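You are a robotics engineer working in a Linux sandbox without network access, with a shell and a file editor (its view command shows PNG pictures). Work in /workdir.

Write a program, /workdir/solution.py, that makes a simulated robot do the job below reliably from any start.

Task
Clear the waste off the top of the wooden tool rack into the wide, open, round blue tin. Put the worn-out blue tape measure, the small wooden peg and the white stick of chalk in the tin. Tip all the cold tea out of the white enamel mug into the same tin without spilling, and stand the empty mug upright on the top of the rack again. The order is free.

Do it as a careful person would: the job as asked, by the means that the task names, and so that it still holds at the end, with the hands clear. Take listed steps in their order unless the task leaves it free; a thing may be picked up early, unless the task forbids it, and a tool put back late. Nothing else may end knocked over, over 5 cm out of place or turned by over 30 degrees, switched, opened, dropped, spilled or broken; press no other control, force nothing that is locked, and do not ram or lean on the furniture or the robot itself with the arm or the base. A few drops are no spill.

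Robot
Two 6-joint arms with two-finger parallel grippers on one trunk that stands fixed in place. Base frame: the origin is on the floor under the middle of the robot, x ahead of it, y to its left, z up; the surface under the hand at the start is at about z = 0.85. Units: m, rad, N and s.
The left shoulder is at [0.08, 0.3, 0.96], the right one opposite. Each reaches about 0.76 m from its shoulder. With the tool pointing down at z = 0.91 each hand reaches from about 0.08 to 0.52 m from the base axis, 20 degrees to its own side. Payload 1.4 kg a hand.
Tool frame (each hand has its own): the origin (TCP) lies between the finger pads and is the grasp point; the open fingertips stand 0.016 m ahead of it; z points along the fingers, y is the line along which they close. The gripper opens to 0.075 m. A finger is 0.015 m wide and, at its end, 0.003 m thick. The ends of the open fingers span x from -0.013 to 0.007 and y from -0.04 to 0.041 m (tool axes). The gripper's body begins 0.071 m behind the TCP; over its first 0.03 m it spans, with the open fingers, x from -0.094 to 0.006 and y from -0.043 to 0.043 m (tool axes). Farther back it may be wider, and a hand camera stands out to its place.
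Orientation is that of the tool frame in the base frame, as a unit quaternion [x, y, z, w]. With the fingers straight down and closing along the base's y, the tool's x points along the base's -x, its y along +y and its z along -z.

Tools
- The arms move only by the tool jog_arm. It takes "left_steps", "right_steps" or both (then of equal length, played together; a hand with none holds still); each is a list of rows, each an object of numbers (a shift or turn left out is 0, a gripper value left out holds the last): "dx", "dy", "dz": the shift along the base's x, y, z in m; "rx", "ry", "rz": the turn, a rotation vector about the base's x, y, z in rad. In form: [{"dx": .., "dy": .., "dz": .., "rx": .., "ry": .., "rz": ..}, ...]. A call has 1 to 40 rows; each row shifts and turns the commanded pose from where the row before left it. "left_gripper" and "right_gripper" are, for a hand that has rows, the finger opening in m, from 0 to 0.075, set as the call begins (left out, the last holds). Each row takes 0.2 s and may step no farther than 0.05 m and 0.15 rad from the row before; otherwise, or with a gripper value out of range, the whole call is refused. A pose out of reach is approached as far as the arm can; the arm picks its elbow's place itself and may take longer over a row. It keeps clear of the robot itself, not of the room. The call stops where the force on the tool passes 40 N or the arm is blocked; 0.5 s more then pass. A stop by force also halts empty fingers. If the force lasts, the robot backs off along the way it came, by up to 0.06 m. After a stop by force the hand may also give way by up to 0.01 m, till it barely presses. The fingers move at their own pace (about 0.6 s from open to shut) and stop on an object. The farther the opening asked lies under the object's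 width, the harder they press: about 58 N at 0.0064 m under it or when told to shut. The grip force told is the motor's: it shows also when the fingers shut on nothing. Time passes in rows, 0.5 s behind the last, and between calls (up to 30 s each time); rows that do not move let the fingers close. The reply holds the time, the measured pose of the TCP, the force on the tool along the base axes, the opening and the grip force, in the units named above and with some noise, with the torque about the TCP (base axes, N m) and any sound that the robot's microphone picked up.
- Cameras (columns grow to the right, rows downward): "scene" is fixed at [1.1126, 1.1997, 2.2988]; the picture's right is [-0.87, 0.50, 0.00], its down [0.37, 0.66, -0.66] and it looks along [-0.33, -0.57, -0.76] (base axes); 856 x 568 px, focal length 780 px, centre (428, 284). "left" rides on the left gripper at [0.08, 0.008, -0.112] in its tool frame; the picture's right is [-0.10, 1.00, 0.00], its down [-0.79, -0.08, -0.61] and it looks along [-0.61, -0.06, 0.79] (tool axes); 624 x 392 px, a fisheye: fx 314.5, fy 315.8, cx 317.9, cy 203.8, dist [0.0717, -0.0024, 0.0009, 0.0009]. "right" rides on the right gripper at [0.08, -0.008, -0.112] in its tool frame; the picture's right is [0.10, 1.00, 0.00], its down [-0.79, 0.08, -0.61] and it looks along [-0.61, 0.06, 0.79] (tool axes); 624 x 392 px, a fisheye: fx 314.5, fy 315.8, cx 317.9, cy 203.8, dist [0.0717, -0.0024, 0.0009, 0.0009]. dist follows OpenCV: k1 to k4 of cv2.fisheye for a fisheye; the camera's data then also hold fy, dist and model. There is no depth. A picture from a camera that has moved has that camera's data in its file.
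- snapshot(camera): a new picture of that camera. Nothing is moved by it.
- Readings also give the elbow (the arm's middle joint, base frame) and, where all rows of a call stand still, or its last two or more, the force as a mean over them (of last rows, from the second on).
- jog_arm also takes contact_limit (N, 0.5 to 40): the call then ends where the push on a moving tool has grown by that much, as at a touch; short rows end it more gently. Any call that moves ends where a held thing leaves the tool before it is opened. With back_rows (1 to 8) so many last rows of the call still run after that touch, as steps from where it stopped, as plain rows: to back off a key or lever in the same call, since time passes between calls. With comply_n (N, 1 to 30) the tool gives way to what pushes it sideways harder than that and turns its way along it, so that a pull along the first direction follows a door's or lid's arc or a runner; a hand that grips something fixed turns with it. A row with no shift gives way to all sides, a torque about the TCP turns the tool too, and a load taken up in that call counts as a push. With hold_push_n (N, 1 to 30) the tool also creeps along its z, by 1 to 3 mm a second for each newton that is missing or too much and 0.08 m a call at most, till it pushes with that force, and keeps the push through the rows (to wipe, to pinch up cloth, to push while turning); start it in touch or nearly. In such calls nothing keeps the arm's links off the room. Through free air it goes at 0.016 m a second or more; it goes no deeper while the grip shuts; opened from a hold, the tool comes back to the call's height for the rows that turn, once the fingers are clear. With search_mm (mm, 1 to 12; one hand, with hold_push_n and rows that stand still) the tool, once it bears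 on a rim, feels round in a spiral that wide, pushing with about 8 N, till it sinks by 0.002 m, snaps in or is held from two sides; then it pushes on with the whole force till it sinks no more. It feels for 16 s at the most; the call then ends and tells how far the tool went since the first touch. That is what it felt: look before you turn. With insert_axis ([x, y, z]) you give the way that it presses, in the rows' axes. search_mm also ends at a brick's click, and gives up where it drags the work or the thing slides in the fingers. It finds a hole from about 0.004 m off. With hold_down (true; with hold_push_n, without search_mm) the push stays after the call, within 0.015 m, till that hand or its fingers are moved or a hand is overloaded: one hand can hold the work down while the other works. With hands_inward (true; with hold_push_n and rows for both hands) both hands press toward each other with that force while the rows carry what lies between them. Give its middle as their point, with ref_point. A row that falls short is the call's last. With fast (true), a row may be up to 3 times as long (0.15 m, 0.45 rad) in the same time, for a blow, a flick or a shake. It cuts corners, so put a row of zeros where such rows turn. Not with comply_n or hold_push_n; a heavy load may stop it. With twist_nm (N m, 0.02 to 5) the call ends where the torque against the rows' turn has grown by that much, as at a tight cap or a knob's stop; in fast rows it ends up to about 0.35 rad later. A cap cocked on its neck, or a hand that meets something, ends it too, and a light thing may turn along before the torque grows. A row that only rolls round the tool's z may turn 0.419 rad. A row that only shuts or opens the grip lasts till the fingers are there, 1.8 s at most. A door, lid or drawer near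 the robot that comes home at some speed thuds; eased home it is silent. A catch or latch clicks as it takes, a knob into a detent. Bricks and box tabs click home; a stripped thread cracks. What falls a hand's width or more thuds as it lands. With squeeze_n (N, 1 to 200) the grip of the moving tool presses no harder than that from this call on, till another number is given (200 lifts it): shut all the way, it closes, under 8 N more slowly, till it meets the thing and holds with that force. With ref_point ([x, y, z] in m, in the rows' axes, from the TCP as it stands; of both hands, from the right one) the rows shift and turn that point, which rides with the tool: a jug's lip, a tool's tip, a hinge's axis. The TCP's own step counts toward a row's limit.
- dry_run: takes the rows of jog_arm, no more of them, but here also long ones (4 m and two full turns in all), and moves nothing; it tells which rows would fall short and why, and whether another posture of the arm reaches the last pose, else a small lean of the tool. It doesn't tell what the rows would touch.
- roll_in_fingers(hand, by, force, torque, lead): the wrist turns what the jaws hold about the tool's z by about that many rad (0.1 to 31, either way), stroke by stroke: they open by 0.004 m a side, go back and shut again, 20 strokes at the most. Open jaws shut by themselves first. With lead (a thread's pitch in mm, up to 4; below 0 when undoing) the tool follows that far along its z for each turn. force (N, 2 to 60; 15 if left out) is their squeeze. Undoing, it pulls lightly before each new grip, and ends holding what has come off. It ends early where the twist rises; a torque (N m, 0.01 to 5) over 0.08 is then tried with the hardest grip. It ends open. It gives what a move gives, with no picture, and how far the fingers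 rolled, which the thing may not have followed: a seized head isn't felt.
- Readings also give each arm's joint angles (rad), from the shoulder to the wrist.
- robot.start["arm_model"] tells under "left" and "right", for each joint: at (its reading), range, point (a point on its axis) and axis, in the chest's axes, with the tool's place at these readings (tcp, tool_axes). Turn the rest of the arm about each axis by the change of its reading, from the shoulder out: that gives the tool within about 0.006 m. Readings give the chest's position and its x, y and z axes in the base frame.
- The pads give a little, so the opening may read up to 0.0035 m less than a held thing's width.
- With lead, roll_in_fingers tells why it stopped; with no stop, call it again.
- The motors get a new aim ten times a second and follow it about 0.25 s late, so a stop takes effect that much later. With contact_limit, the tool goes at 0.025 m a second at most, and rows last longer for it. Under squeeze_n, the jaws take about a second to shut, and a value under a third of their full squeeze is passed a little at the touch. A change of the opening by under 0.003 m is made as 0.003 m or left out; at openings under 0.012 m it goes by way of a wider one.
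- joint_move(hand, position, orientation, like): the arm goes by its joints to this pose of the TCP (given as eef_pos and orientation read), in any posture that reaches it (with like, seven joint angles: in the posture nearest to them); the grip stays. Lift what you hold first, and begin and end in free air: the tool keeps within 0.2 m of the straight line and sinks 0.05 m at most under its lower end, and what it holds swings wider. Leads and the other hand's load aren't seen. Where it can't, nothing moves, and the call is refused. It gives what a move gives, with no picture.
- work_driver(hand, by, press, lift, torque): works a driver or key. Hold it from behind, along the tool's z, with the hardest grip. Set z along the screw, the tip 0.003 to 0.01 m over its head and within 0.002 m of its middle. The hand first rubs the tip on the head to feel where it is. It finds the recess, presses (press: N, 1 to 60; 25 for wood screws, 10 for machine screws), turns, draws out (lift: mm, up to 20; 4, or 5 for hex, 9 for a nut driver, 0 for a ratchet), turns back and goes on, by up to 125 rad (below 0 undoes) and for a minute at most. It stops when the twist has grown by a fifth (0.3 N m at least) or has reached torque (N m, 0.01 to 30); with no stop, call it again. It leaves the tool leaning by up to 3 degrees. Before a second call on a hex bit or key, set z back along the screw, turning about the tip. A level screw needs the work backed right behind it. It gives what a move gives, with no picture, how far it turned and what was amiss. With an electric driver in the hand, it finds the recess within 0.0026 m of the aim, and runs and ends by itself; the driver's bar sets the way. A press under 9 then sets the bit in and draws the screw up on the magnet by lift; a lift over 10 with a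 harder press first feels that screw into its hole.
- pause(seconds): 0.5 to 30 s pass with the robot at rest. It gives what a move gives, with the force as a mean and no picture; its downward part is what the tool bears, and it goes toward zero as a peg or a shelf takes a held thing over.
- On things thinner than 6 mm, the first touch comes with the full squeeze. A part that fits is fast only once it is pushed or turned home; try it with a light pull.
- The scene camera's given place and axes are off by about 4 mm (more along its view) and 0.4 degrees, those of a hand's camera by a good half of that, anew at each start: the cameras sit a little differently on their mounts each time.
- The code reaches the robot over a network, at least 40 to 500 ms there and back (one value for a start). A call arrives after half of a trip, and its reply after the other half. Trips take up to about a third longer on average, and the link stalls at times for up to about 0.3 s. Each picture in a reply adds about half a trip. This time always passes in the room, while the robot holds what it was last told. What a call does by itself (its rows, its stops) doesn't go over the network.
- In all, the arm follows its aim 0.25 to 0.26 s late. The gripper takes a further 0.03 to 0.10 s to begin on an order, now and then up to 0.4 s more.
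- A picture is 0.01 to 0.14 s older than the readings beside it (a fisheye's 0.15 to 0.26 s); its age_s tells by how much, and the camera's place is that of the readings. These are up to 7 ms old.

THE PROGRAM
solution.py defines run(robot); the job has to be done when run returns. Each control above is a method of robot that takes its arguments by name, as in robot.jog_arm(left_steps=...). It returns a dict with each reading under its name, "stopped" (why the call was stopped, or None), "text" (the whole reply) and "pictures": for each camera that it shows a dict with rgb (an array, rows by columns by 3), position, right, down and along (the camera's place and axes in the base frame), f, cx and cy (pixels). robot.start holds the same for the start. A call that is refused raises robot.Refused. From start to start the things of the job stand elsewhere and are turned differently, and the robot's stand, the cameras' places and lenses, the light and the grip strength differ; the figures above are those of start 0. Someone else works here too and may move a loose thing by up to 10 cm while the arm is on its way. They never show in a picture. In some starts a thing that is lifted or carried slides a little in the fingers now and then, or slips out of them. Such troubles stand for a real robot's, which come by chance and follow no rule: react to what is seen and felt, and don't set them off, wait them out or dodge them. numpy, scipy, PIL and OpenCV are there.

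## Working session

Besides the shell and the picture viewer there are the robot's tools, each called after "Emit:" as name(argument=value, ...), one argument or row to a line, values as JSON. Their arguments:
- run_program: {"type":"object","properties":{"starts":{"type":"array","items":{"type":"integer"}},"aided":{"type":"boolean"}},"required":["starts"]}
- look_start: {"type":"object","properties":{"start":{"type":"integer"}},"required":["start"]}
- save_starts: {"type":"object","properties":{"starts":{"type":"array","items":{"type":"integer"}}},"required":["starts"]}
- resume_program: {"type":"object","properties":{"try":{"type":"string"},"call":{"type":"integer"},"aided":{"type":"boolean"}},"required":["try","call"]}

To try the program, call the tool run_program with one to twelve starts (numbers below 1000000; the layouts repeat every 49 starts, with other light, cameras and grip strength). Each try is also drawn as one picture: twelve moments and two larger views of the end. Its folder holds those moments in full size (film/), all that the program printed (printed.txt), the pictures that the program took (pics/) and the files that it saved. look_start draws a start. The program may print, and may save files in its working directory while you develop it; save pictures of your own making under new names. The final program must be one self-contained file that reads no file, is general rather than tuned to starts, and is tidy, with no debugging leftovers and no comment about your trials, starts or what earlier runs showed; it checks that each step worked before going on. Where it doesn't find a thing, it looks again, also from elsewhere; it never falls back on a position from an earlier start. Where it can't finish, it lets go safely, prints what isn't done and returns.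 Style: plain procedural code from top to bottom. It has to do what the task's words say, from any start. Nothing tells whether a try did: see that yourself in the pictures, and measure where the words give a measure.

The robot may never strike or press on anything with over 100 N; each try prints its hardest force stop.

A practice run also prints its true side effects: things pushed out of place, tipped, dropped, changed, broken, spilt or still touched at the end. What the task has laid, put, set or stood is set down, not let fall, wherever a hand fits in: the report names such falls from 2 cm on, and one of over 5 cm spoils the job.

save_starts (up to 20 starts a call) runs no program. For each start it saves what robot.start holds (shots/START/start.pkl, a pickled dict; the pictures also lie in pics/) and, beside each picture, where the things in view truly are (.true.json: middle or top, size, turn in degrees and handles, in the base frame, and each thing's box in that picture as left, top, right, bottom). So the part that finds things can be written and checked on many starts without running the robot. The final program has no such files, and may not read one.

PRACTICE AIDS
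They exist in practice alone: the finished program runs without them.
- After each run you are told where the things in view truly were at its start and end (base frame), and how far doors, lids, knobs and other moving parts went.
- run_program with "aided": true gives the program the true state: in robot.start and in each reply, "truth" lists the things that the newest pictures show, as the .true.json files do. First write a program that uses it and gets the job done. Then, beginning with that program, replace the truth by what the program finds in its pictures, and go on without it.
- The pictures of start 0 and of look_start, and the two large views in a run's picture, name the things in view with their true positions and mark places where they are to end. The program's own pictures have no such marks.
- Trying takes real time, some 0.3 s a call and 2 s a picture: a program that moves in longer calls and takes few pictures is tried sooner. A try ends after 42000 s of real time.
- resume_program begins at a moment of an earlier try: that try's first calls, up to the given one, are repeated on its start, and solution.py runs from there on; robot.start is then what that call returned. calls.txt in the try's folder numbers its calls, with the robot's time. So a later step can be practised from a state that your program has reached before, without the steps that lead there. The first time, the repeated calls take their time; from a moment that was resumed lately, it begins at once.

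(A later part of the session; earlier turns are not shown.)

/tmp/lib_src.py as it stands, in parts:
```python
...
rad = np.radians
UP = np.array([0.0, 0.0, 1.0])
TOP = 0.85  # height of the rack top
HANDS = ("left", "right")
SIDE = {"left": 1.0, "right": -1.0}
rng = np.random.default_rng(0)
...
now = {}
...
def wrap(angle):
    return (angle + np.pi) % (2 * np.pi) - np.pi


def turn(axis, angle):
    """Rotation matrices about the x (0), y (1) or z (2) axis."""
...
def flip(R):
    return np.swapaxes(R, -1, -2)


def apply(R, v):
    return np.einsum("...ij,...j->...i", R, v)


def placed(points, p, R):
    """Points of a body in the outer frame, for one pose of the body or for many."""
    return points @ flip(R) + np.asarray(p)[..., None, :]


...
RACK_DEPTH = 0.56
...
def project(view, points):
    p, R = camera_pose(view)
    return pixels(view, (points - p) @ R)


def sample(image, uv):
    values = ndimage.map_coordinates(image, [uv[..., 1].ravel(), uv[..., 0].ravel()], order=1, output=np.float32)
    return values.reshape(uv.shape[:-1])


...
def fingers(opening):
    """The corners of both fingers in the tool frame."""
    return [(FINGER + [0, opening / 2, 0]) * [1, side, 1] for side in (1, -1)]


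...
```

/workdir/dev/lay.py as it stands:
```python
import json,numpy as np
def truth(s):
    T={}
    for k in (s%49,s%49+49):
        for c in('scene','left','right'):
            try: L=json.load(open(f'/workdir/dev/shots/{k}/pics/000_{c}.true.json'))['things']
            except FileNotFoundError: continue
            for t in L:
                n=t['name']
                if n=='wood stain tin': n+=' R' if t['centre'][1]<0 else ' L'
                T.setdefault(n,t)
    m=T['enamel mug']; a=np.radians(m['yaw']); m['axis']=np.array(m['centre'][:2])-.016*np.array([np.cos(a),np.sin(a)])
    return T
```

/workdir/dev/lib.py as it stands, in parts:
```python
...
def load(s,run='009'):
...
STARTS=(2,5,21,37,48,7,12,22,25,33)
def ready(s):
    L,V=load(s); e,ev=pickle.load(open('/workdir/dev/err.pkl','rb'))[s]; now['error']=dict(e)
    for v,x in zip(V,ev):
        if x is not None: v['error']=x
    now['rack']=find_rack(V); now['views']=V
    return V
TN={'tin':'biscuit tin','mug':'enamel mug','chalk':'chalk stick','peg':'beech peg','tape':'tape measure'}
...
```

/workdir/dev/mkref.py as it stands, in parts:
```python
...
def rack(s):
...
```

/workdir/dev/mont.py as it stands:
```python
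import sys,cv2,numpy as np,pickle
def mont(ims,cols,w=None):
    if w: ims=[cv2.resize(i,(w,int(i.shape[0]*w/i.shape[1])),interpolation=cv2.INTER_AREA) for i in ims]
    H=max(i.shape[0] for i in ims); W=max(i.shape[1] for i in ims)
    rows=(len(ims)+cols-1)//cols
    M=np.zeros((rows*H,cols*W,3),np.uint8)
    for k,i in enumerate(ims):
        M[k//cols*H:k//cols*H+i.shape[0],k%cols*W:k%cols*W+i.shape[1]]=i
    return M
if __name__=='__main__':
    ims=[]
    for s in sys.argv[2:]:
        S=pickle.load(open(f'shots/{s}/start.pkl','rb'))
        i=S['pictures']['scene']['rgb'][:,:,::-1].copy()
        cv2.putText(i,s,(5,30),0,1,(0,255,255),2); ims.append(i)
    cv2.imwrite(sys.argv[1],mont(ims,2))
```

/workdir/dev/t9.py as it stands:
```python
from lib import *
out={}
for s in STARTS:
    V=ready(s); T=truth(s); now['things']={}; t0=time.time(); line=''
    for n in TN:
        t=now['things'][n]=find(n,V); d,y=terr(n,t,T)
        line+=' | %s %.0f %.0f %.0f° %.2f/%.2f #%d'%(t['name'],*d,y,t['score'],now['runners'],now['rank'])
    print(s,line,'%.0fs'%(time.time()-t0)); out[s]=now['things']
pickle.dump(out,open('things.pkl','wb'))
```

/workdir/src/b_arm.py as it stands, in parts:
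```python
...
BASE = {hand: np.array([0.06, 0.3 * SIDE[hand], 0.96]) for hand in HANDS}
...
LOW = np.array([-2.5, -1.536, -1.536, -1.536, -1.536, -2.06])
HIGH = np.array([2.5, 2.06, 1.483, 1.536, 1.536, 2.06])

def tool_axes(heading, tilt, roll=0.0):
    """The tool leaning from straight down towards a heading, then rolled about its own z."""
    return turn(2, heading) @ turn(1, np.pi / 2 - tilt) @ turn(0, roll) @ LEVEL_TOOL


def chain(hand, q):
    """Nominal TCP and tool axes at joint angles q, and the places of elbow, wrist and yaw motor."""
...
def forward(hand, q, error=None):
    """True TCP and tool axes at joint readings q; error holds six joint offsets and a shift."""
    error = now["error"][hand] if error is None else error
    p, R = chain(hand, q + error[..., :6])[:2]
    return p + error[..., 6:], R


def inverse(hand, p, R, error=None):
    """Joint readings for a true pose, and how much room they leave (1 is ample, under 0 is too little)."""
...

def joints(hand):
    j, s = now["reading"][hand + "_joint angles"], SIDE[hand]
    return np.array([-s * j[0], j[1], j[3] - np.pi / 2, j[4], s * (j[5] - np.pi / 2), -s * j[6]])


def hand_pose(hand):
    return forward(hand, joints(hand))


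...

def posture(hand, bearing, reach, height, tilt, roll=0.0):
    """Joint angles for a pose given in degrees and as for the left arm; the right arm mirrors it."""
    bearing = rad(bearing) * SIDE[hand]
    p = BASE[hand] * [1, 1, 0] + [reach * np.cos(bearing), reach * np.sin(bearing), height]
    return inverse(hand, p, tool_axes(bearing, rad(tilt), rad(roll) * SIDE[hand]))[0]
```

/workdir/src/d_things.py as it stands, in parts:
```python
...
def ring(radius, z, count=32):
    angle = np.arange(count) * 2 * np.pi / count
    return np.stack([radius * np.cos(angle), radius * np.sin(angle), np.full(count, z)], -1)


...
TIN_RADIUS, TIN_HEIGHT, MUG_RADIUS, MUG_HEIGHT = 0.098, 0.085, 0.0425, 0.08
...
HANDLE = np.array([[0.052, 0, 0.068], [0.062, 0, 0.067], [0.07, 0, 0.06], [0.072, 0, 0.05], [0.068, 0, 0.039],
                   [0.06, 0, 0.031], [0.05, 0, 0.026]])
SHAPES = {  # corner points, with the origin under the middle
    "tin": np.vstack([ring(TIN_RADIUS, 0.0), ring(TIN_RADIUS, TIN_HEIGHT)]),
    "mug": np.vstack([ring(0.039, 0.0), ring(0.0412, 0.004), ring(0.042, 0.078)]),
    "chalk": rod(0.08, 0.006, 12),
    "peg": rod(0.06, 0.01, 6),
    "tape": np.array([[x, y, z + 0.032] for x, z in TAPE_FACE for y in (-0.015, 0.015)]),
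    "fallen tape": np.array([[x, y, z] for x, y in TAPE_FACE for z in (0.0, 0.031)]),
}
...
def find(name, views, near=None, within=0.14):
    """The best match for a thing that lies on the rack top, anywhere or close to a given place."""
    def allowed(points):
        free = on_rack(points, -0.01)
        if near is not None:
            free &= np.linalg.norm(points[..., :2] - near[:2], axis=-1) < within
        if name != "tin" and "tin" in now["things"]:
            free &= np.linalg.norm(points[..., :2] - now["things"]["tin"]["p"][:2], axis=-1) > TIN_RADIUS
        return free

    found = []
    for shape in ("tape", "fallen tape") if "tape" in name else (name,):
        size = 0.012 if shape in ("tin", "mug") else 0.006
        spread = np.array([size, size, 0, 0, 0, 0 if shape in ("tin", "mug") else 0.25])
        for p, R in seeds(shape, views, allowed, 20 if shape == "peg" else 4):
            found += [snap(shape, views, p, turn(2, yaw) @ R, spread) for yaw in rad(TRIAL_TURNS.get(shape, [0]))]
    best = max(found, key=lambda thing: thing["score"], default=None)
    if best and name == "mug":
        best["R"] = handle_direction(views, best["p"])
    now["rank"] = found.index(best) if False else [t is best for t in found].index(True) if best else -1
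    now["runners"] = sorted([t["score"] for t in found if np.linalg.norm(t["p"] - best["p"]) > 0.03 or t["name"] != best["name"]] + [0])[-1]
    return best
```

```bash
cd /workdir; sed -i 's/20 if shape == "peg" else 4/12 if shape == "peg" else 4/; /now\["rank"\]/d' src/d_things.py; sed -i "s/ #%d'%(t\['name'\],\*d,y,t\['score'\],now\['runners'\],now\['rank'\])/'%(t['name'],*d,y,t['score'],now['runners'])/" dev/t9.py
cat > src/e_room.py <<'E'


# ---------------------------------------------------------------- room to move

VOXEL = 0.01
VOXELS = np.stack(np.meshgrid(np.arange(0.2, 1.1, VOXEL), np.arange(-0.8, 0.8, VOXEL),
                              TOP + np.arange(0.005, 0.42, VOXEL), indexing="ij"), -1)
# Balls (x, y, z, radius) that fill the hand and one finger, and points that stand for a carried thing.
HAND_BALLS = np.array([[x, y, -0.087, 0.018] for x in (-0.079, -0.044, -0.009) for y in (-0.038, 0.0, 0.038)]
                      + [[-0.044, 0, -0.12, 0.036], [-0.044, 0, -0.166, 0.04], [0.08, 0, -0.115, 0.022], [0.04, 0, -0.125, 0.02]])
FINGER_BALLS = np.array([[0.001, 0.0, 0.009, 0.006], [-0.002, 0.002, -0.006, 0.007], [0.001, 0.005, -0.024, 0.007],
                         [-0.016, 0.005, -0.024, 0.007], [-0.002, 0.009, -0.044, 0.01], [-0.026, 0.009, -0.044, 0.01],
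                         [-0.004, 0.012, -0.062, 0.012], [-0.034, 0.012, -0.062, 0.012]])
BODIES = {name: SHAPES[name][::step] for name, step in (("chalk", 4), ("peg", 2), ("tape", 1), ("fallen tape", 1))}
BODIES["mug"] = np.vstack([ring(0.041, z, 10) for z in (0.002, 0.04, 0.078)] + [HANDLE[1::2] + [0.003, 0, 0]])


def distance_to(thing, points):
    local = (points - thing["p"]) @ thing["R"]
    if thing["name"] in ("tin", "mug"):
        radius, height = (TIN_RADIUS, TIN_HEIGHT) if thing["name"] == "tin" else (MUG_RADIUS, MUG_HEIGHT)
        wall = np.hypot(np.hypot(local[..., 0], local[..., 1]) - radius, np.maximum(local[..., 2] - height, 0))
        if thing["name"] == "tin":
            return wall
        return np.minimum(wall, np.linalg.norm(local - [0.055, 0, 0.048], axis=-1) - 0.022)
    shape = SHAPES[thing["name"]]
    return np.linalg.norm(local - np.clip(local, shape.min(0), shape.max(0)), axis=-1)


def map_clutter(views):
    """Distances to all else on the rack: the space in front of which no view has seen bare wood."""
    for view in views:
        now["seen through"] |= sample(view["plain"], project(view, VOXELS)) > 0.5
    solid = ~now["seen through"] & (VOXELS[..., 0] > now["rack"] - RACK_DEPTH / 2 + 0.05)
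    solid[..., 4:] = np.logical_and.accumulate(solid[..., 4:], -1)
    height = (solid * VOXELS[..., 2]).max(-1)
    for thing in now["things"].values():
        footprint = VOXELS[:, :, 4]
        inside = np.linalg.norm(footprint[..., :2] - thing["p"][:2], axis=-1) < {"tin": TIN_RADIUS, "mug": MUG_RADIUS}.get(thing["name"], 0)
        now["claimed"] |= inside | (distance_to(thing, footprint) < 0.025)
    height = ndimage.grey_opening(np.where(now["claimed"] | (height < TOP + 0.04), 0, height), 2)
    now["height"] = height
    now["clutter"] = np.float32(ndimage.distance_transform_edt(VOXELS[..., 2] > height[..., None]) - 0.5) * VOXEL


def free_space(points, skip=()):
    """How far points are from all that stands on the rack, but for the things named in skip."""
    cells = np.moveaxis((points - VOXELS[0, 0, 0]) / VOXEL, -1, 0)
    space = ndimage.map_coordinates(now["clutter"], cells, order=1, mode="nearest")
    for name, thing in now["things"].items():
        if name not in skip:
            space = np.minimum(space, distance_to(thing, points))
    return space


def gap(hand, q, opening, load=None, skip=(), landing=False):
    """The least room round the arm and its load; when landing, fingers and load may touch the top."""
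    error = now["error"][hand]
    p, R, elbow, wrist, motor = chain(hand, q + error[:6])
    balls = np.vstack([HAND_BALLS] + [(FINGER_BALLS + [0, opening / 2, 0, 0]) * [1, side, 1, 1] for side in (1, -1)])
    parts = [np.stack([motor, wrist, (2 * wrist + elbow) / 3], -2), placed(balls[:, :3], p, R)]
    points = np.concatenate(parts + ([] if load is None else [placed(load, p, R)]), -2) + error[6:]
    radii = np.r_[0.04, 0.045, 0.035, balls[:, 3], np.full(points.shape[-2] - len(balls) - 3, 0.003)]
    idle = placed(np.array([-0.01, 0, -0.1])[None], *hand_pose(other(hand)))
    space = np.minimum(free_space(points, skip), np.linalg.norm(points - idle, axis=-1) - 0.14)
    raised = 3 + len(HAND_BALLS) if landing else None
    space[..., :raised] = np.minimum(space[..., :raised], points[..., :raised, 2] - TOP)
    return (space - radii).min(-1)
E
cat > src/f_plans.py <<'E'


# ---------------------------------------------------------------- planning

NO_WAY = 10.0  # a plan that costs this much breaks a limit
PAD = np.array([0.001, 0.0, 0.008])  # the middle of a fingertip's pad
GRIPS = {  # opening on the way in, width when held, squeeze in N, tolerable skew in degrees
    "chalk": (0.045, 0.012, 15, 22), "peg": (0.055, 0.019, 20, 22), "tape": (0.072, 0.032, 30, 12),
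    "fallen tape": (0.075, 0.066, 30, 5), "mug": (0.045, 0.009, 55, 0),
}
# Ranges of the numbers that the plans are made of.
TAKE = np.array([rad([-100, 100]), rad([0, 62]), rad([-150, 150]), [0, 0.05]])
PUT = np.array([rad([-100, 100]), rad([0, 62]), rad([-150, 150]), [-1, 1], [-1, 1], [0, 0.09], rad([0, 25])])
PINCH = np.array([rad([-60, 60]), rad([40, 74]), [-1, 1], [-0.008, 0.01], [0, 0.06]])
POUR = np.array([rad([-85, 85]), rad([-75, 75]), rad([-60, 60]), rad([108, 120]), [-0.07, 0.07], [-0.07, 0.07],
                 [-0.07, 0.07], [-0.07, 0.07], [0.15, 0.22], [0.09, 0.19], [0.07, 0.19]])
STAND = np.array([rad([-50, 50]), [-1, 1], [-1, 1], [0, 0.05]])
WAY = np.array([[0, 0.5], [-0.6, 0.1], [-0.5, 0.6], [-0.35, 0.1], [0.5, 1], [-0.6, 0.1], [-0.5, 0.6], [-0.35, 0.1]])


def search(cost, ranges, count=1500, rounds=10):
    """The cheapest numbers within their ranges, by rounds of sampling round the best so far."""
    low, high = ranges.T
    x = rng.uniform(low, high, (2 * count, len(low)))
    for k in range(rounds):
        costs = cost(x)
        order = np.argsort(costs)
        best, least = x[order[:max(40 - 4 * k, 8)]], costs[order[0]]
        mixed = np.where(rng.random((count, len(low))) < 0.85, *best[rng.integers(len(best), size=(2, count))])
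        nudge = rng.normal(size=mixed.shape) * (rng.random(mixed.shape) < 0.6) * (high - low) * 0.2 * 0.78**k
        x = np.vstack([best, np.clip(mixed + nudge, low, high)])
    return best[:1], least


def strain(room):
    """Nothing for a room of 1 or more, rising to 2 where none is left, and NO_WAY beyond."""
    return 2 * np.clip(1 - room, 0, 1) ** 2 + (room < 0) * (NO_WAY - 5 * room)


def bearing(hand, p):
    return np.arctan2(p[..., 1] - BASE[hand][1], p[..., 0] - BASE[hand][0])


def level(angle):
    return turn(2, angle)[..., 0]


def stroke(hand, p, R, rise, back, nod=0.0):
    """Postures from a low pose up to one that is higher, nearer the robot and less steep, and their cost."""
    f = np.linspace(0, 1, 5)
    out = bearing(hand, p)[:, None]
    p = p[:, None] + rise * f[:, None] * UP - (back[:, None] * f**2)[..., None] * level(out)
    q, room = inverse(hand, p, turn(2, out) @ turn(1, -np.reshape(nod, (-1, 1)) * f) @ turn(2, -out) @ R[:, None])
    return q, strain(room.min(1)) + 3 * back + 0.5 * nod + 0.05 * (q[:, 0, 4:] ** 2).sum(1)


def lowest(points, R):
    return (points @ flip(R))[..., 2].min(-1)


def load_of(name, grip):
    """The points of a held thing in the tool frame; a grip is the thing's pose in that frame."""
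    return placed(BODIES[name], *grip)[..., None, :, :]


def take_plan(hand, thing, x):
    """Cost, postures (from the grasp up) and grip for taking a thing by its sides."""
    name = thing["name"]
    opening, held, _, tolerable = GRIPS[name]
    R = tool_axes(bearing(hand, thing["p"]) + x[:, 0], x[:, 1], x[:, 2])
    closing = R[:, :, 1] @ thing["R"]
    closing *= np.sign(closing[:, 1:2])
    skew, lean = np.arctan2(-closing[:, 0], closing[:, 1]), np.arcsin(closing[:, 2])
    middle = thing["p"] + UP * SHAPES[name][:, 2].max() / 2
    p = middle - R @ PAD
    if name != "tape":
        p[:, 2] = TOP + (0.008 if name == "fallen tape" else 0.0) - lowest(np.vstack(fingers(held)), R)
    q, cost = stroke(hand, p, R, 0.08 if name == "tape" else 0.065, x[:, 3])
    cost += strain(gap(hand, q, opening, skip=[name.split()[-1]], landing=True).min(1) / 0.02)
    cost += (skew / rad(tolerable)) ** 2 + (lean / rad(min(tolerable, 14))) ** 2 + 0.7 * x[:, 1] ** 2
    seated = flip(R) @ thing["R"] @ turn(2, skew) @ turn(0, lean)
    return cost, q, (apply(flip(R), middle - p) * [1, 0, 1] - seated[..., 2] * SHAPES[name][:, 2].max() / 2, seated)


def spot_on_rack(x, skip, wanted):
    """Places on the rack top for pairs of numbers from -1 to 1, and the cost of having less space there than wanted."""
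    p = np.c_[now["rack"] + x[:, 0] * (RACK_DEPTH / 2 - 0.08), 0.45 * x[:, 1], np.full(len(x), TOP)]
    beside_tin = np.linalg.norm(p - now["things"]["tin"]["p"], axis=1) - TIN_RADIUS
    return p, strain((np.minimum(free_space(p + 0.02 * UP, skip), beside_tin) - 0.06) / (wanted - 0.06))


def put_plan(hand, name, grip, x, in_tin):
    """Cost, postures and resting pose for laying a held thing in the tin, or on the rack for the other hand."""
    skip = [name.split()[-1]]
    if in_tin:
        spot, cost = now["things"]["tin"]["p"] + np.c_[0.07 * x[:, 3:5], np.full(len(x), 0.002)], 0.0
    else:
        spot, cost = spot_on_rack(x[:, 3:5], skip, 0.11)
        cost += (np.maximum(np.linalg.norm((spot - BASE[other(hand)])[:, :2], axis=1) - 0.45, 0) / 0.07) ** 2
    R = tool_axes(bearing(hand, spot) + x[:, 0], x[:, 1], x[:, 2])
    opening = min(GRIPS[name][1] + 0.018, 0.075)
    middle = grip[0] + grip[1][..., 2] * SHAPES[name][:, 2].max() / 2
    p = spot - apply(R, middle)
    p[:, 2] = spot[:, 2] - np.minimum(lowest(placed(SHAPES[name], *grip), R), lowest(np.vstack(fingers(opening)), R))
    axes = R @ grip[1]
    fall = (p + apply(R, middle) - spot)[:, 2] - SHAPES[name][:, 2].max() / 2
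    cost += (fall / (0.01 if in_tin else 0.004)) ** 2 + 0.3 * x[:, 1] ** 2
    if "tape" in name:
        cost += (np.arccos(np.clip(axes[:, 2, 2], -1, 1)) / rad(14 if in_tin else 7)) ** 2
    q, effort = stroke(hand, p, R, 0.115 if in_tin else 0.065, x[:, 5], x[:, 6])
    cost += effort + strain(gap(hand, q, opening, load_of(name, grip), skip, landing=True).min(1) / 0.02)
    return cost, q, (spot, turn(2, np.arctan2(axes[:, 1, 0], axes[:, 0, 0])))


def pinch_plan(hand, mug, x):
    """Cost, postures and grip for pinching the mug's rim at one side, with the fingers leaning forward."""
    heading, tilt, side = bearing(hand, mug["p"]) + x[:, 0], x[:, 1], np.where(x[:, 2] > 0, 1.0, -1.0)
    R, ahead, outward = tool_axes(heading, tilt), level(heading), level(heading + side * np.pi / 2)
    depth = np.minimum((0.033 - 0.0075 / np.cos(tilt)) / np.tan(tilt), 0.016)
    offset = 0.037 * outward + (MUG_HEIGHT - depth)[:, None] * UP
    q, cost = stroke(hand, mug["p"] + offset + x[:, 3:4] * ahead, R, 0.06, x[:, 4])
    cost += strain(gap(hand, q, GRIPS["mug"][0], skip=["mug"], landing=True).min(1) / 0.015)
    cost += strain((np.arccos(np.clip(outward @ mug["R"][:, 0], -1, 1)) - rad(42)) / rad(25))
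    cost += ((x[:, 3] - 0.009) / 0.015) ** 2 + (np.maximum(tilt - rad(56), 0) / rad(12)) ** 2
    droop = turn(2, heading) @ turn(0, side * rad(5)) @ turn(2, -heading)
    return cost, q, (apply(flip(R) @ droop, -offset - 0.009 * ahead), flip(R) @ droop @ mug["R"])


def tool_for(p, R, grip):
    """The tool's pose that gives a held thing the pose p, R."""
    axes = R @ flip(grip[1])
    return p - apply(axes, grip[0]), axes


def pour_plan(hand, grip, x):
    """Cost and postures for tipping the mug, away from the fingers, with its lip over the tin."""
    tin = now["things"]["tin"]["p"]
    f = np.linspace(0, 1, 7)
    pinch = apply(flip(grip[1]), -grip[0])
    lip_side = np.arctan2(-pinch[..., 1], -pinch[..., 0]) + x[:, 0]
    fingers_side = np.arctan2(grip[1][..., 2, 1], grip[1][..., 2, 0])
    direction = (bearing(hand, tin) + lip_side - fingers_side + x[:, 1])[:, None] + x[:, 2:3] * (f - 0.5)
    R = turn(2, direction) @ turn(1, rad(20) + (x[:, 3:4] - rad(20)) * f) @ turn(2, -lip_side)[:, None]
    shift = x[:, None, 4:6] * (1 - f)[:, None] + x[:, None, 6:8] * f[:, None]
    height = x[:, 8:11] @ np.maximum(1 - np.abs(2 * f - np.arange(3)[:, None]), 0)
    lip = MUG_RADIUS * level(lip_side) + MUG_HEIGHT * UP
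    p = tin + np.concatenate([shift, height[..., None]], -1) - apply(R, lip[:, None])
    q, room = inverse(hand, *tool_for(p, R, (grip[0][..., None, :], grip[1][..., None, :, :])))
    cost = strain(room.min(1)) + strain(gap(hand, q, 0.01, load_of("mug", grip), ["mug"]).min(1) / 0.025)
    cost += strain((rad(45) - np.abs(np.diff(q, axis=1)).max((1, 2))) / rad(20))
    stream = np.maximum(np.linalg.norm(shift, axis=-1), np.linalg.norm(shift + 0.035 * level(direction)[..., :2], axis=-1))
    cost += strain((TIN_RADIUS - 0.022 - stream[:, 1:].max(1)) / 0.045) + strain((TIN_RADIUS - 0.01 - stream[:, 0]) / 0.02)
    cost += strain((np.abs(wrap(lip_side)) - rad(25)) / rad(35))
    cost += ((height[:, 2:].mean(1) - 0.08) / 0.07) ** 2 + ((rad(120) - x[:, 3]) / rad(14)) ** 2 + 0.4 * x[:, 0] ** 2
    return cost, q


def stand_plan(hand, grip, x, for_other):
    """Cost, postures and pose for standing the mug on the rack, for good or for the other hand."""
    spot, cost = spot_on_rack(x[:, 1:3], ["mug"], 0.13 if for_other else 0.1)
    if for_other:
        cost += (np.maximum(np.linalg.norm((spot - BASE[other(hand)])[:, :2], axis=1) - 0.53, 0) / 0.06) ** 2
    else:
        cost += 4 * np.linalg.norm(spot - now["mug's place"], axis=1)
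    R = turn(2, bearing(hand, spot) + x[:, 0] - np.arctan2(grip[1][..., 2, 1], grip[1][..., 2, 0]))
    q, effort = stroke(hand, *tool_for(spot, R, grip), 0.06, x[:, 3])
    cost += effort + strain(gap(hand, q, GRIPS["mug"][0], load_of("mug", grip), ["mug"], landing=True).min(1) / 0.025)
    return cost, q, (spot, R)


def way_plan(hand, start, goal, x, opening, name, grip):
    """Cost and postures of a way between two postures that keeps well above things, and a mug upright."""
    vias = [start + v[:, :1] * (goal - start) + np.c_[0 * v[:, 0], v[:, 1], v[:, 2], v[:, 3] - v[:, 1] - v[:, 2], 0 * v[:, :2]]
            for v in (x[:, :4], x[:, 4:])]
    knots = np.stack(np.broadcast_arrays(start, *vias, goal), 1)
    f = np.linspace(0, 1, 6, endpoint=False)[:, None]
    q = (knots[:, :-1, None] * (1 - f) + knots[:, 1:, None] * f).reshape(len(x), -1, 6)
    gaps = gap(hand, q, opening, load_of(name, grip) if name else None, [name.split()[-1]] if name else [])
    p, R = forward(hand, q)
    lengths = np.linalg.norm(np.diff(p, axis=1), axis=-1)
    cost = strain((gaps.min(1) - min(gaps[0, 0] - 0.004, 0)) / 0.02) + 2 * lengths.sum(1)
    cost += 15 * (lengths * np.clip(1 - gaps[:, 1:] / 0.07, 0, 1) ** 2).sum(1) + 0.1 * np.abs(np.diff(knots, axis=1)).sum((1, 2))
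    cost += strain((np.minimum(knots[:, 1:3] - WAY_LOW, HIGH - knots[:, 1:3]).min((1, 2)) - 0.03) / 0.08)
    if name == "mug":
        cost += strain((rad(30) - np.arccos(np.clip((R @ grip[1])[..., 2, 2].min(1), -1, 1))) / rad(10))
    return cost, knots[:, 1:]
E
python - <<'E'
s=open('/workdir/src/b_arm.py').read()
s=s.replace('''HIGH = np''','''WAY_LOW = np.array([-2.5, -0.5, -1.25, -1.536, -1.536, -2.06])  # keeps off the trunk and short of full stretch
HIGH = np''')
s=s.replace('''def joints(hand):''','''def other(hand):
    return HANDS[hand == "left"]


def joints(hand):''')
s=s.replace('''def posture(hand, bearing, reach, height, tilt, roll=0.0):''','''def posture(hand, bearing, reach, height, tilt, roll=0.0, heading=None):''')
s=s.replace('''    bearing = rad(bearing) * SIDE[hand]
''','''    bearing, heading = rad([bearing, bearing if heading is None else heading]) * SIDE[hand]
''').replace("tool_axes(bearing, rad(tilt)","tool_axes(heading, rad(tilt)")
open('/workdir/src/b_arm.py','w').write(s)
E
cd dev; python t9.py >/dev/null; cat > t12.py <<'E'
from lib import *
TH=pickle.load(open('things.pkl','rb')); ims=[]; out={}
for s in STARTS:
    V=ready(s); now['things']=TH[s]; now['seen through']=np.zeros(VOXELS.shape[:3],bool); now['claimed']=np.zeros(VOXELS.shape[:2],bool)
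    t=time.time(); map_clutter(V); out[s]=now['clutter']
    im=cv2.applyColorMap(np.uint8(np.clip((now['height']-TOP)/.25,0,1)*255),cv2.COLORMAP_JET); im[now['height']==0]=60; im[now['claimed']]=160
    im=cv2.resize(im,None,fx=4,fy=4,interpolation=cv2.INTER_NEAREST)
    for n,g in truth(s).items():
        if 'centre' in g and g['centre'][2]>.85: cv2.circle(im,(int((g['centre'][1]+.805)*400),int((g['centre'][0]-.195)*400)),22 if 'stain' in n else 3,(255,255,255),1)
    im=im[::-1,::-1].copy(); cv2.putText(im,str(s),(5,350),0,.8,(255,255,255),2); ims.append(im)
print(time.time()-t); pickle.dump(out,open('clutter.pkl','wb'))
cv2.imwrite('m1.png',mont(ims[:9],3,560))
E
python t12.py
```

```text
0.4918062686920166
```

View /workdir/dev/m1.png

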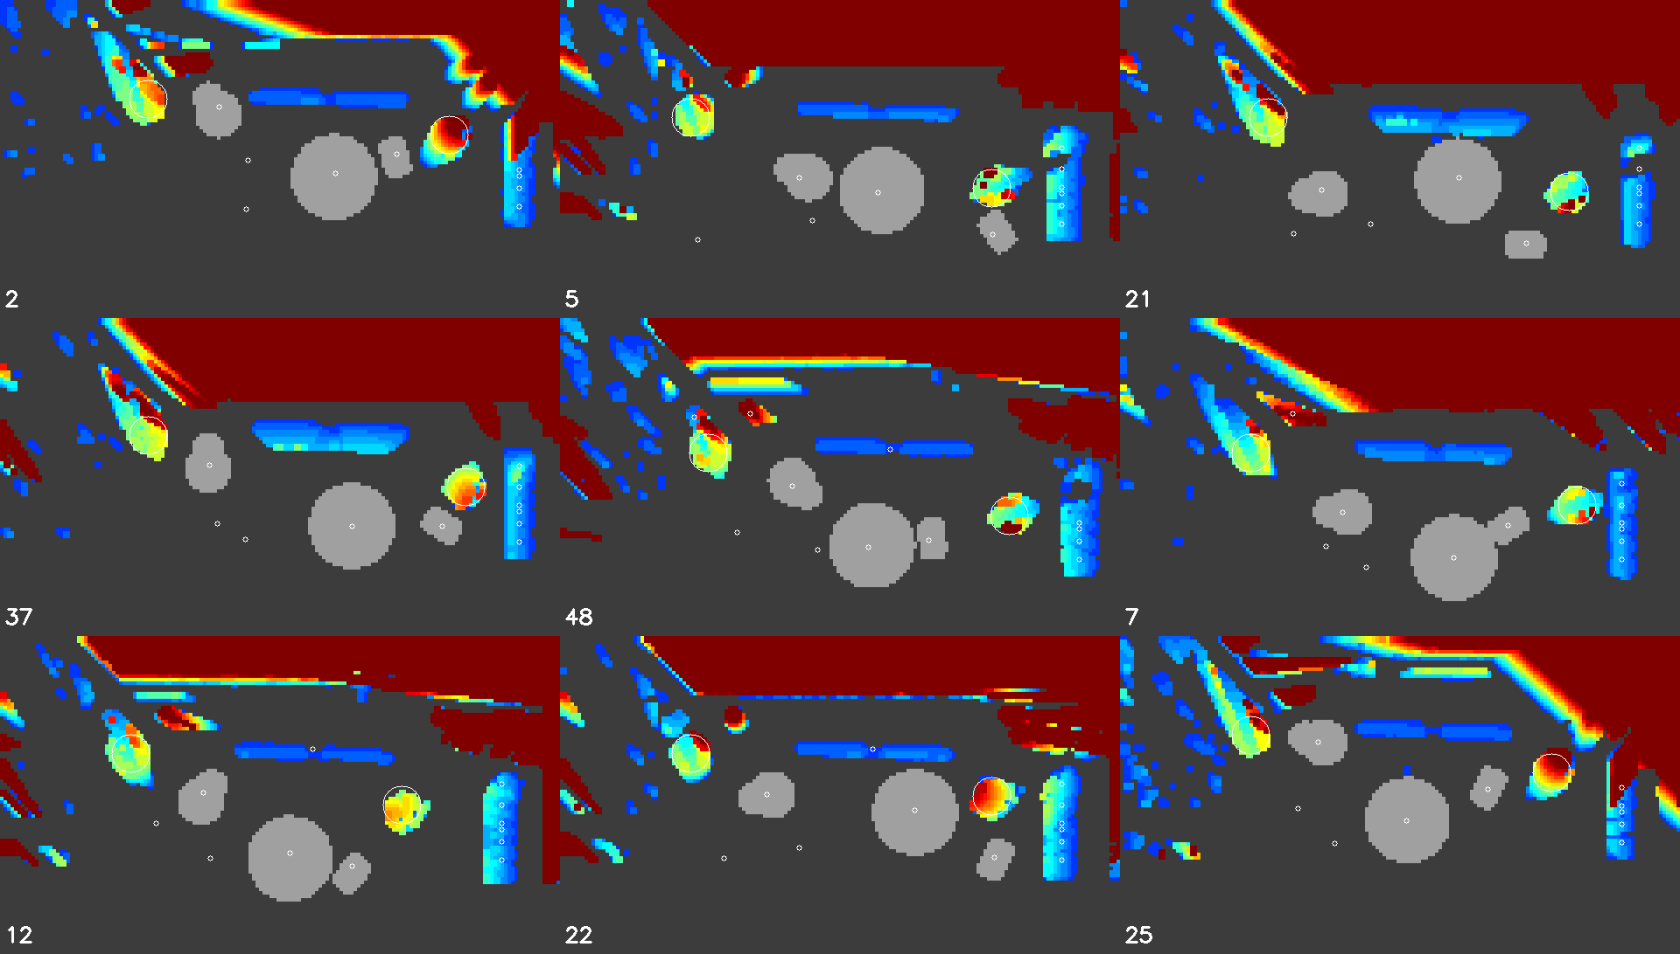

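```bash
cd /workdir/dev; cat >> lib.py <<'E'
IDLE=(30,.23,1.05,18,0,-35)
def synth(s):
    from mkref import rack
    T=truth(s); c=rack(s)[:2]+[.65,-.15]
    now.clear(); now.update(error={h:np.zeros(9) for h in HANDS},rack=c[0],things={},reading={})
    for h in HANDS:
        q=posture(h,*IDLE); sg=SIDE[h]; now['reading'][h+'_joint angles']=[-sg*q[0],q[1],0,q[2]+np.pi/2,q[3],sg*q[4]+np.pi/2,-sg*q[5]]
    for n,k in TN.items():
        g=T[k]; now['things'][n]=dict(name=n,p=np.r_[g['axis'] if n=='mug' else g['centre'][:2],TOP],R=turn(2,rad(g['yaw'])))
    now["mug's place"]=now['things']['mug']['p']
    P=VOXELS[:,:,0,:2]; H=np.zeros(P.shape[:2])
    def cyl(x,r,h): H[np.linalg.norm(P-x,axis=-1)<r]=TOP+h
    def box(x,a,b,h): H[(abs(P-x)<[a,b]).all(-1)]=TOP+h
    cyl(c+[.12,.57],.06,.14)
    if 'wood stain tin R' in T: cyl(T['wood stain tin R']['centre'][:2],.06,.15)
    box(c+[.13,.05],.02,.23,.06); box(c+[-.1,-.49],.17,.045,.08); cyl(c+[.23,.45],.035,.29); cyl(c+[.22,.61],.035,.29); box(c+[.2,-.5],.07,.14,.29); box(c+[.5,0],.22,2,.4)
    now['clutter']=np.float32(ndimage.distance_transform_edt(VOXELS[...,2]>H[...,None])-.5)*VOXEL
E
cat > t13.py <<'E'
from lib import *
def both(hand,n,in_tin):
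    t=now['things'][n]
    def cost(x):
        c,q,g=take_plan(hand,t,x[:,:4]); return c+put_plan(hand,n,g,x[:,4:],in_tin)[0]
    x,c=search(cost,np.vstack([TAKE,PUT])); return x,c,take_plan(hand,t,x[:,:4])[0][0]
def mug(hand,pour):
    t=now['things']['mug']
    def cost(x):
        c,q,g=pinch_plan(hand,t,x[:,:5]); return c+(pour_plan(hand,g,x[:,5:])[0] if pour else stand_plan(hand,g,x[:,5:],True)[0])
    x,c=search(cost,np.vstack([PINCH,POUR if pour else STAND])); return x,c,pinch_plan(hand,t,x[:,:5])[0][0]
for s in range(int(sys.argv[1]),49,int(sys.argv[2])):
    synth(s); t0=time.time(); line=''
    for n,h in(('chalk','left'),('peg','left'),('mug','left'),('tape','right')):
        x,c,c0=mug(h,True) if n=='mug' else both(h,n,True); line+=' | %s %.1f(%.1f)'%(n,c,c0)
        if c>4:
            x,c,c0=mug(h,False) if n=='mug' else both(h,n,False); line+=' relay %.1f(%.1f)'%(c,c0)
        if n!='mug': del now['things'][n]
    print(s,'d%.2f'%np.linalg.norm((now['things']['tin']['p']-BASE['left'])[:2]),line,'%.0fs'%(time.time()-t0),flush=True)
E
export OMP_NUM_THREADS=1; (python t13.py 0 2 > /tmp/a.txt &  python t13.py 1 2 > /tmp/b.txt; wait); sort -n /tmp/a.txt /tmp/b.txt
```

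```text
0 d0.61  | chalk 0.9(0.3) | peg 1.0(0.3) | mug 1.3(0.8) | tape 2.7(1.0) 8s
1 d0.61  | chalk 0.8(0.2) | peg 0.9(0.2) | mug 0.6(0.0) | tape 1.0(0.8) 8s
2 d0.72  | chalk 13.5(0.5) relay 1.9(0.3) | peg 16.6(3.8) relay 5.5(3.8) | mug 3.6(2.9) | tape 0.7(0.5) 11s
3 d0.70  | chalk 3.7(0.4) | peg 13.4(0.4) relay 3.0(0.3) | mug 0.8(0.1) | tape 0.9(0.5) 9s
4 d0.60  | chalk 0.8(0.2) | peg 0.7(0.2) | mug 0.5(0.0) | tape 0.5(0.3) 8s
5 d0.64  | chalk 1.5(0.3) | peg 1.8(0.5) | mug 0.6(0.1) | tape 0.4(0.3) 8s
6 d0.55  | chalk 0.3(0.2) | peg 0.4(0.2) | mug 0.5(0.0) | tape 0.7(0.5) 8s
7 d0.58  | chalk 0.5(0.2) | peg 0.5(0.2) | mug 0.6(0.0) | tape 0.2(0.1) 8s
8 d0.68  | chalk 2.7(0.4) | peg 2.5(0.4) | mug 0.7(0.0) | tape 0.5(0.3) 8s
9 d0.73  | chalk 13.7(0.7) relay 2.2(0.5) | peg 13.4(0.5) relay 1.7(0.2) | mug 1.6(0.5) | tape 0.9(0.5) 11s
10 d0.68  | chalk 2.2(0.6) | peg 2.4(0.6) | mug 1.0(0.4) | tape 0.6(0.4) 7s
11 d0.71  | chalk 14.0(0.2) relay 0.5(0.2) | peg 13.4(0.5) relay 0.4(0.1) | mug 1.2(0.4) | tape 0.4(0.2) 11s
12 d0.54  | chalk 0.2(0.1) | peg 0.4(0.2) | mug 0.6(0.0) | tape 0.2(0.1) 8s
13 d0.67  | chalk 2.2(0.5) | peg 2.3(0.3) | mug 0.6(0.0) | tape 0.4(0.2) 8s
14 d0.58  | chalk 1.1(0.9) | peg 0.7(0.4) | mug 0.6(0.1) | tape 0.2(0.1) 7s
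15 d0.57  | chalk 0.3(0.2) | peg 0.4(0.3) | mug 0.7(0.2) | tape 0.6(0.4) 8s
16 d0.67  | chalk 2.5(0.7) | peg 2.5(0.4) | mug 0.6(0.1) | tape 0.5(0.3) 7s
17 d0.70  | chalk 4.4(0.9) relay 1.9(0.3) | peg 13.3(0.5) relay 1.6(0.2) | mug 1.0(0.2) | tape 0.6(0.4) 11s
18 d0.56  | chalk 0.4(0.2) | peg 0.2(0.1) | mug 0.6(0.1) | tape 1.6(0.6) 8s
19 d0.61  | chalk 0.9(0.2) | peg 0.8(0.2) | mug 0.9(0.3) | tape 0.7(0.4) 8s
20 d0.49  | chalk 0.2(0.1) | peg 0.2(0.1) | mug 0.9(0.4) | tape 0.4(0.3) 8s
21 d0.72  | chalk 13.6(0.4) relay 0.3(0.1) | peg 13.4(0.5) relay 0.4(0.1) | mug 1.3(0.4) | tape 0.4(0.2) 11s
22 d0.75  | chalk 13.4(0.4) relay 0.3(0.2) | peg 13.5(0.5) relay 0.2(0.1) | mug 2.8(1.3) | tape 0.3(0.1) 11s
23 d0.59  | chalk 0.7(0.3) | peg 0.7(0.4) | mug 0.6(0.0) | tape 0.3(0.1) 7s
24 d0.52  | chalk 0.2(0.1) | peg 0.1(0.0) | mug 0.6(0.0) | tape 0.1(0.1) 8s
25 d0.61  | chalk 0.9(0.2) | peg 1.1(0.3) | mug 4.3(3.3) relay 3.6(3.3) | tape 0.8(0.5) 9s
26 d0.70  | chalk 13.3(0.4) relay 0.4(0.1) | peg 4.3(0.3) relay 0.4(0.1) | mug 1.0(0.3) | tape 0.3(0.1) 11s
27 d0.68  | chalk 2.4(0.3) | peg 2.5(0.4) | mug 0.7(0.1) | tape 1.9(1.6) 8s
28 d0.56  | chalk 0.3(0.1) | peg 0.3(0.1) | mug 0.5(0.0) | tape 0.3(0.2) 8s
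29 d0.56  | chalk 0.3(0.2) | peg 0.4(0.2) | mug 0.6(0.0) | tape 0.6(0.4) 7s
30 d0.65  | chalk 1.7(0.3) | peg 1.7(0.3) | mug 0.6(0.0) | tape 0.4(0.2) 8s
31 d0.56  | chalk 0.3(0.1) | peg 0.2(0.1) | mug 0.6(0.0) | tape 0.5(0.3) 8s
32 d0.67  | chalk 2.5(0.5) | peg 3.4(0.3) | mug 0.8(0.1) | tape 0.3(0.2) 7s
33 d0.82  | chalk 14.3(0.1) relay 0.4(0.2) | peg 14.5(0.6) relay 0.5(0.3) | mug 23.0(2.5) relay 0.0(0.0) | tape 0.9(0.6) 13s
34 d0.75  | chalk 13.9(0.1) relay 0.3(0.2) | peg 13.5(0.5) relay 0.3(0.2) | mug 2.4(0.8) | tape 0.4(0.3) 11s
35 d0.60  | chalk 0.7(0.2) | peg 0.8(0.2) | mug 0.8(0.2) | tape 1.3(1.0) 8s
36 d0.75  | chalk 13.5(0.4) relay 0.2(0.2) | peg 13.5(0.6) relay 0.3(0.2) | mug 2.4(0.9) | tape 0.4(0.3) 11s
37 d0.68  | chalk 2.2(0.4) | peg 2.7(0.5) | mug 0.7(0.0) | tape 0.5(0.3) 8s
38 d0.67  | chalk 2.1(0.5) | peg 2.2(0.4) | mug 0.9(0.1) | tape 0.3(0.2) 7s
39 d0.73  | chalk 13.3(0.4) relay 0.2(0.1) | peg 13.6(0.6) relay 0.5(0.1) | mug 1.7(0.7) | tape 0.6(0.4) 11s
40 d0.63  | chalk 1.7(0.6) | peg 1.5(0.4) | mug 0.6(0.0) | tape 0.3(0.2) 8s
41 d0.53  | chalk 0.2(0.1) | peg 0.3(0.2) | mug 1.0(0.2) | tape 0.5(0.3) 8s
42 d0.71  | chalk 13.3(0.2) relay 0.5(0.1) | peg 13.6(0.2) relay 0.4(0.2) | mug 1.0(0.2) | tape 0.4(0.2) 11s
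43 d0.65  | chalk 1.7(0.4) | peg 1.9(0.4) | mug 0.6(0.0) | tape 0.3(0.2) 8s
44 d0.63  | chalk 1.3(0.3) | peg 1.2(0.2) | mug 0.8(0.3) | tape 0.2(0.1) 8s
45 d0.64  | chalk 2.2(1.0) | peg 1.5(0.2) | mug 0.6(0.1) | tape 1.3(0.9) 8s
46 d0.61  | chalk 0.9(0.3) | peg 1.2(0.4) | mug 0.5(0.0) | tape 0.2(0.1) 8s
47 d0.63  | chalk 1.4(0.4) | peg 1.5(0.4) | mug 0.7(0.0) | tape 0.4(0.1) 8s
48 d0.55  | chalk 1.0(0.5) | peg 0.2(0.1) | mug 0.6(0.0) | tape 0.1(0.0) 8s
```

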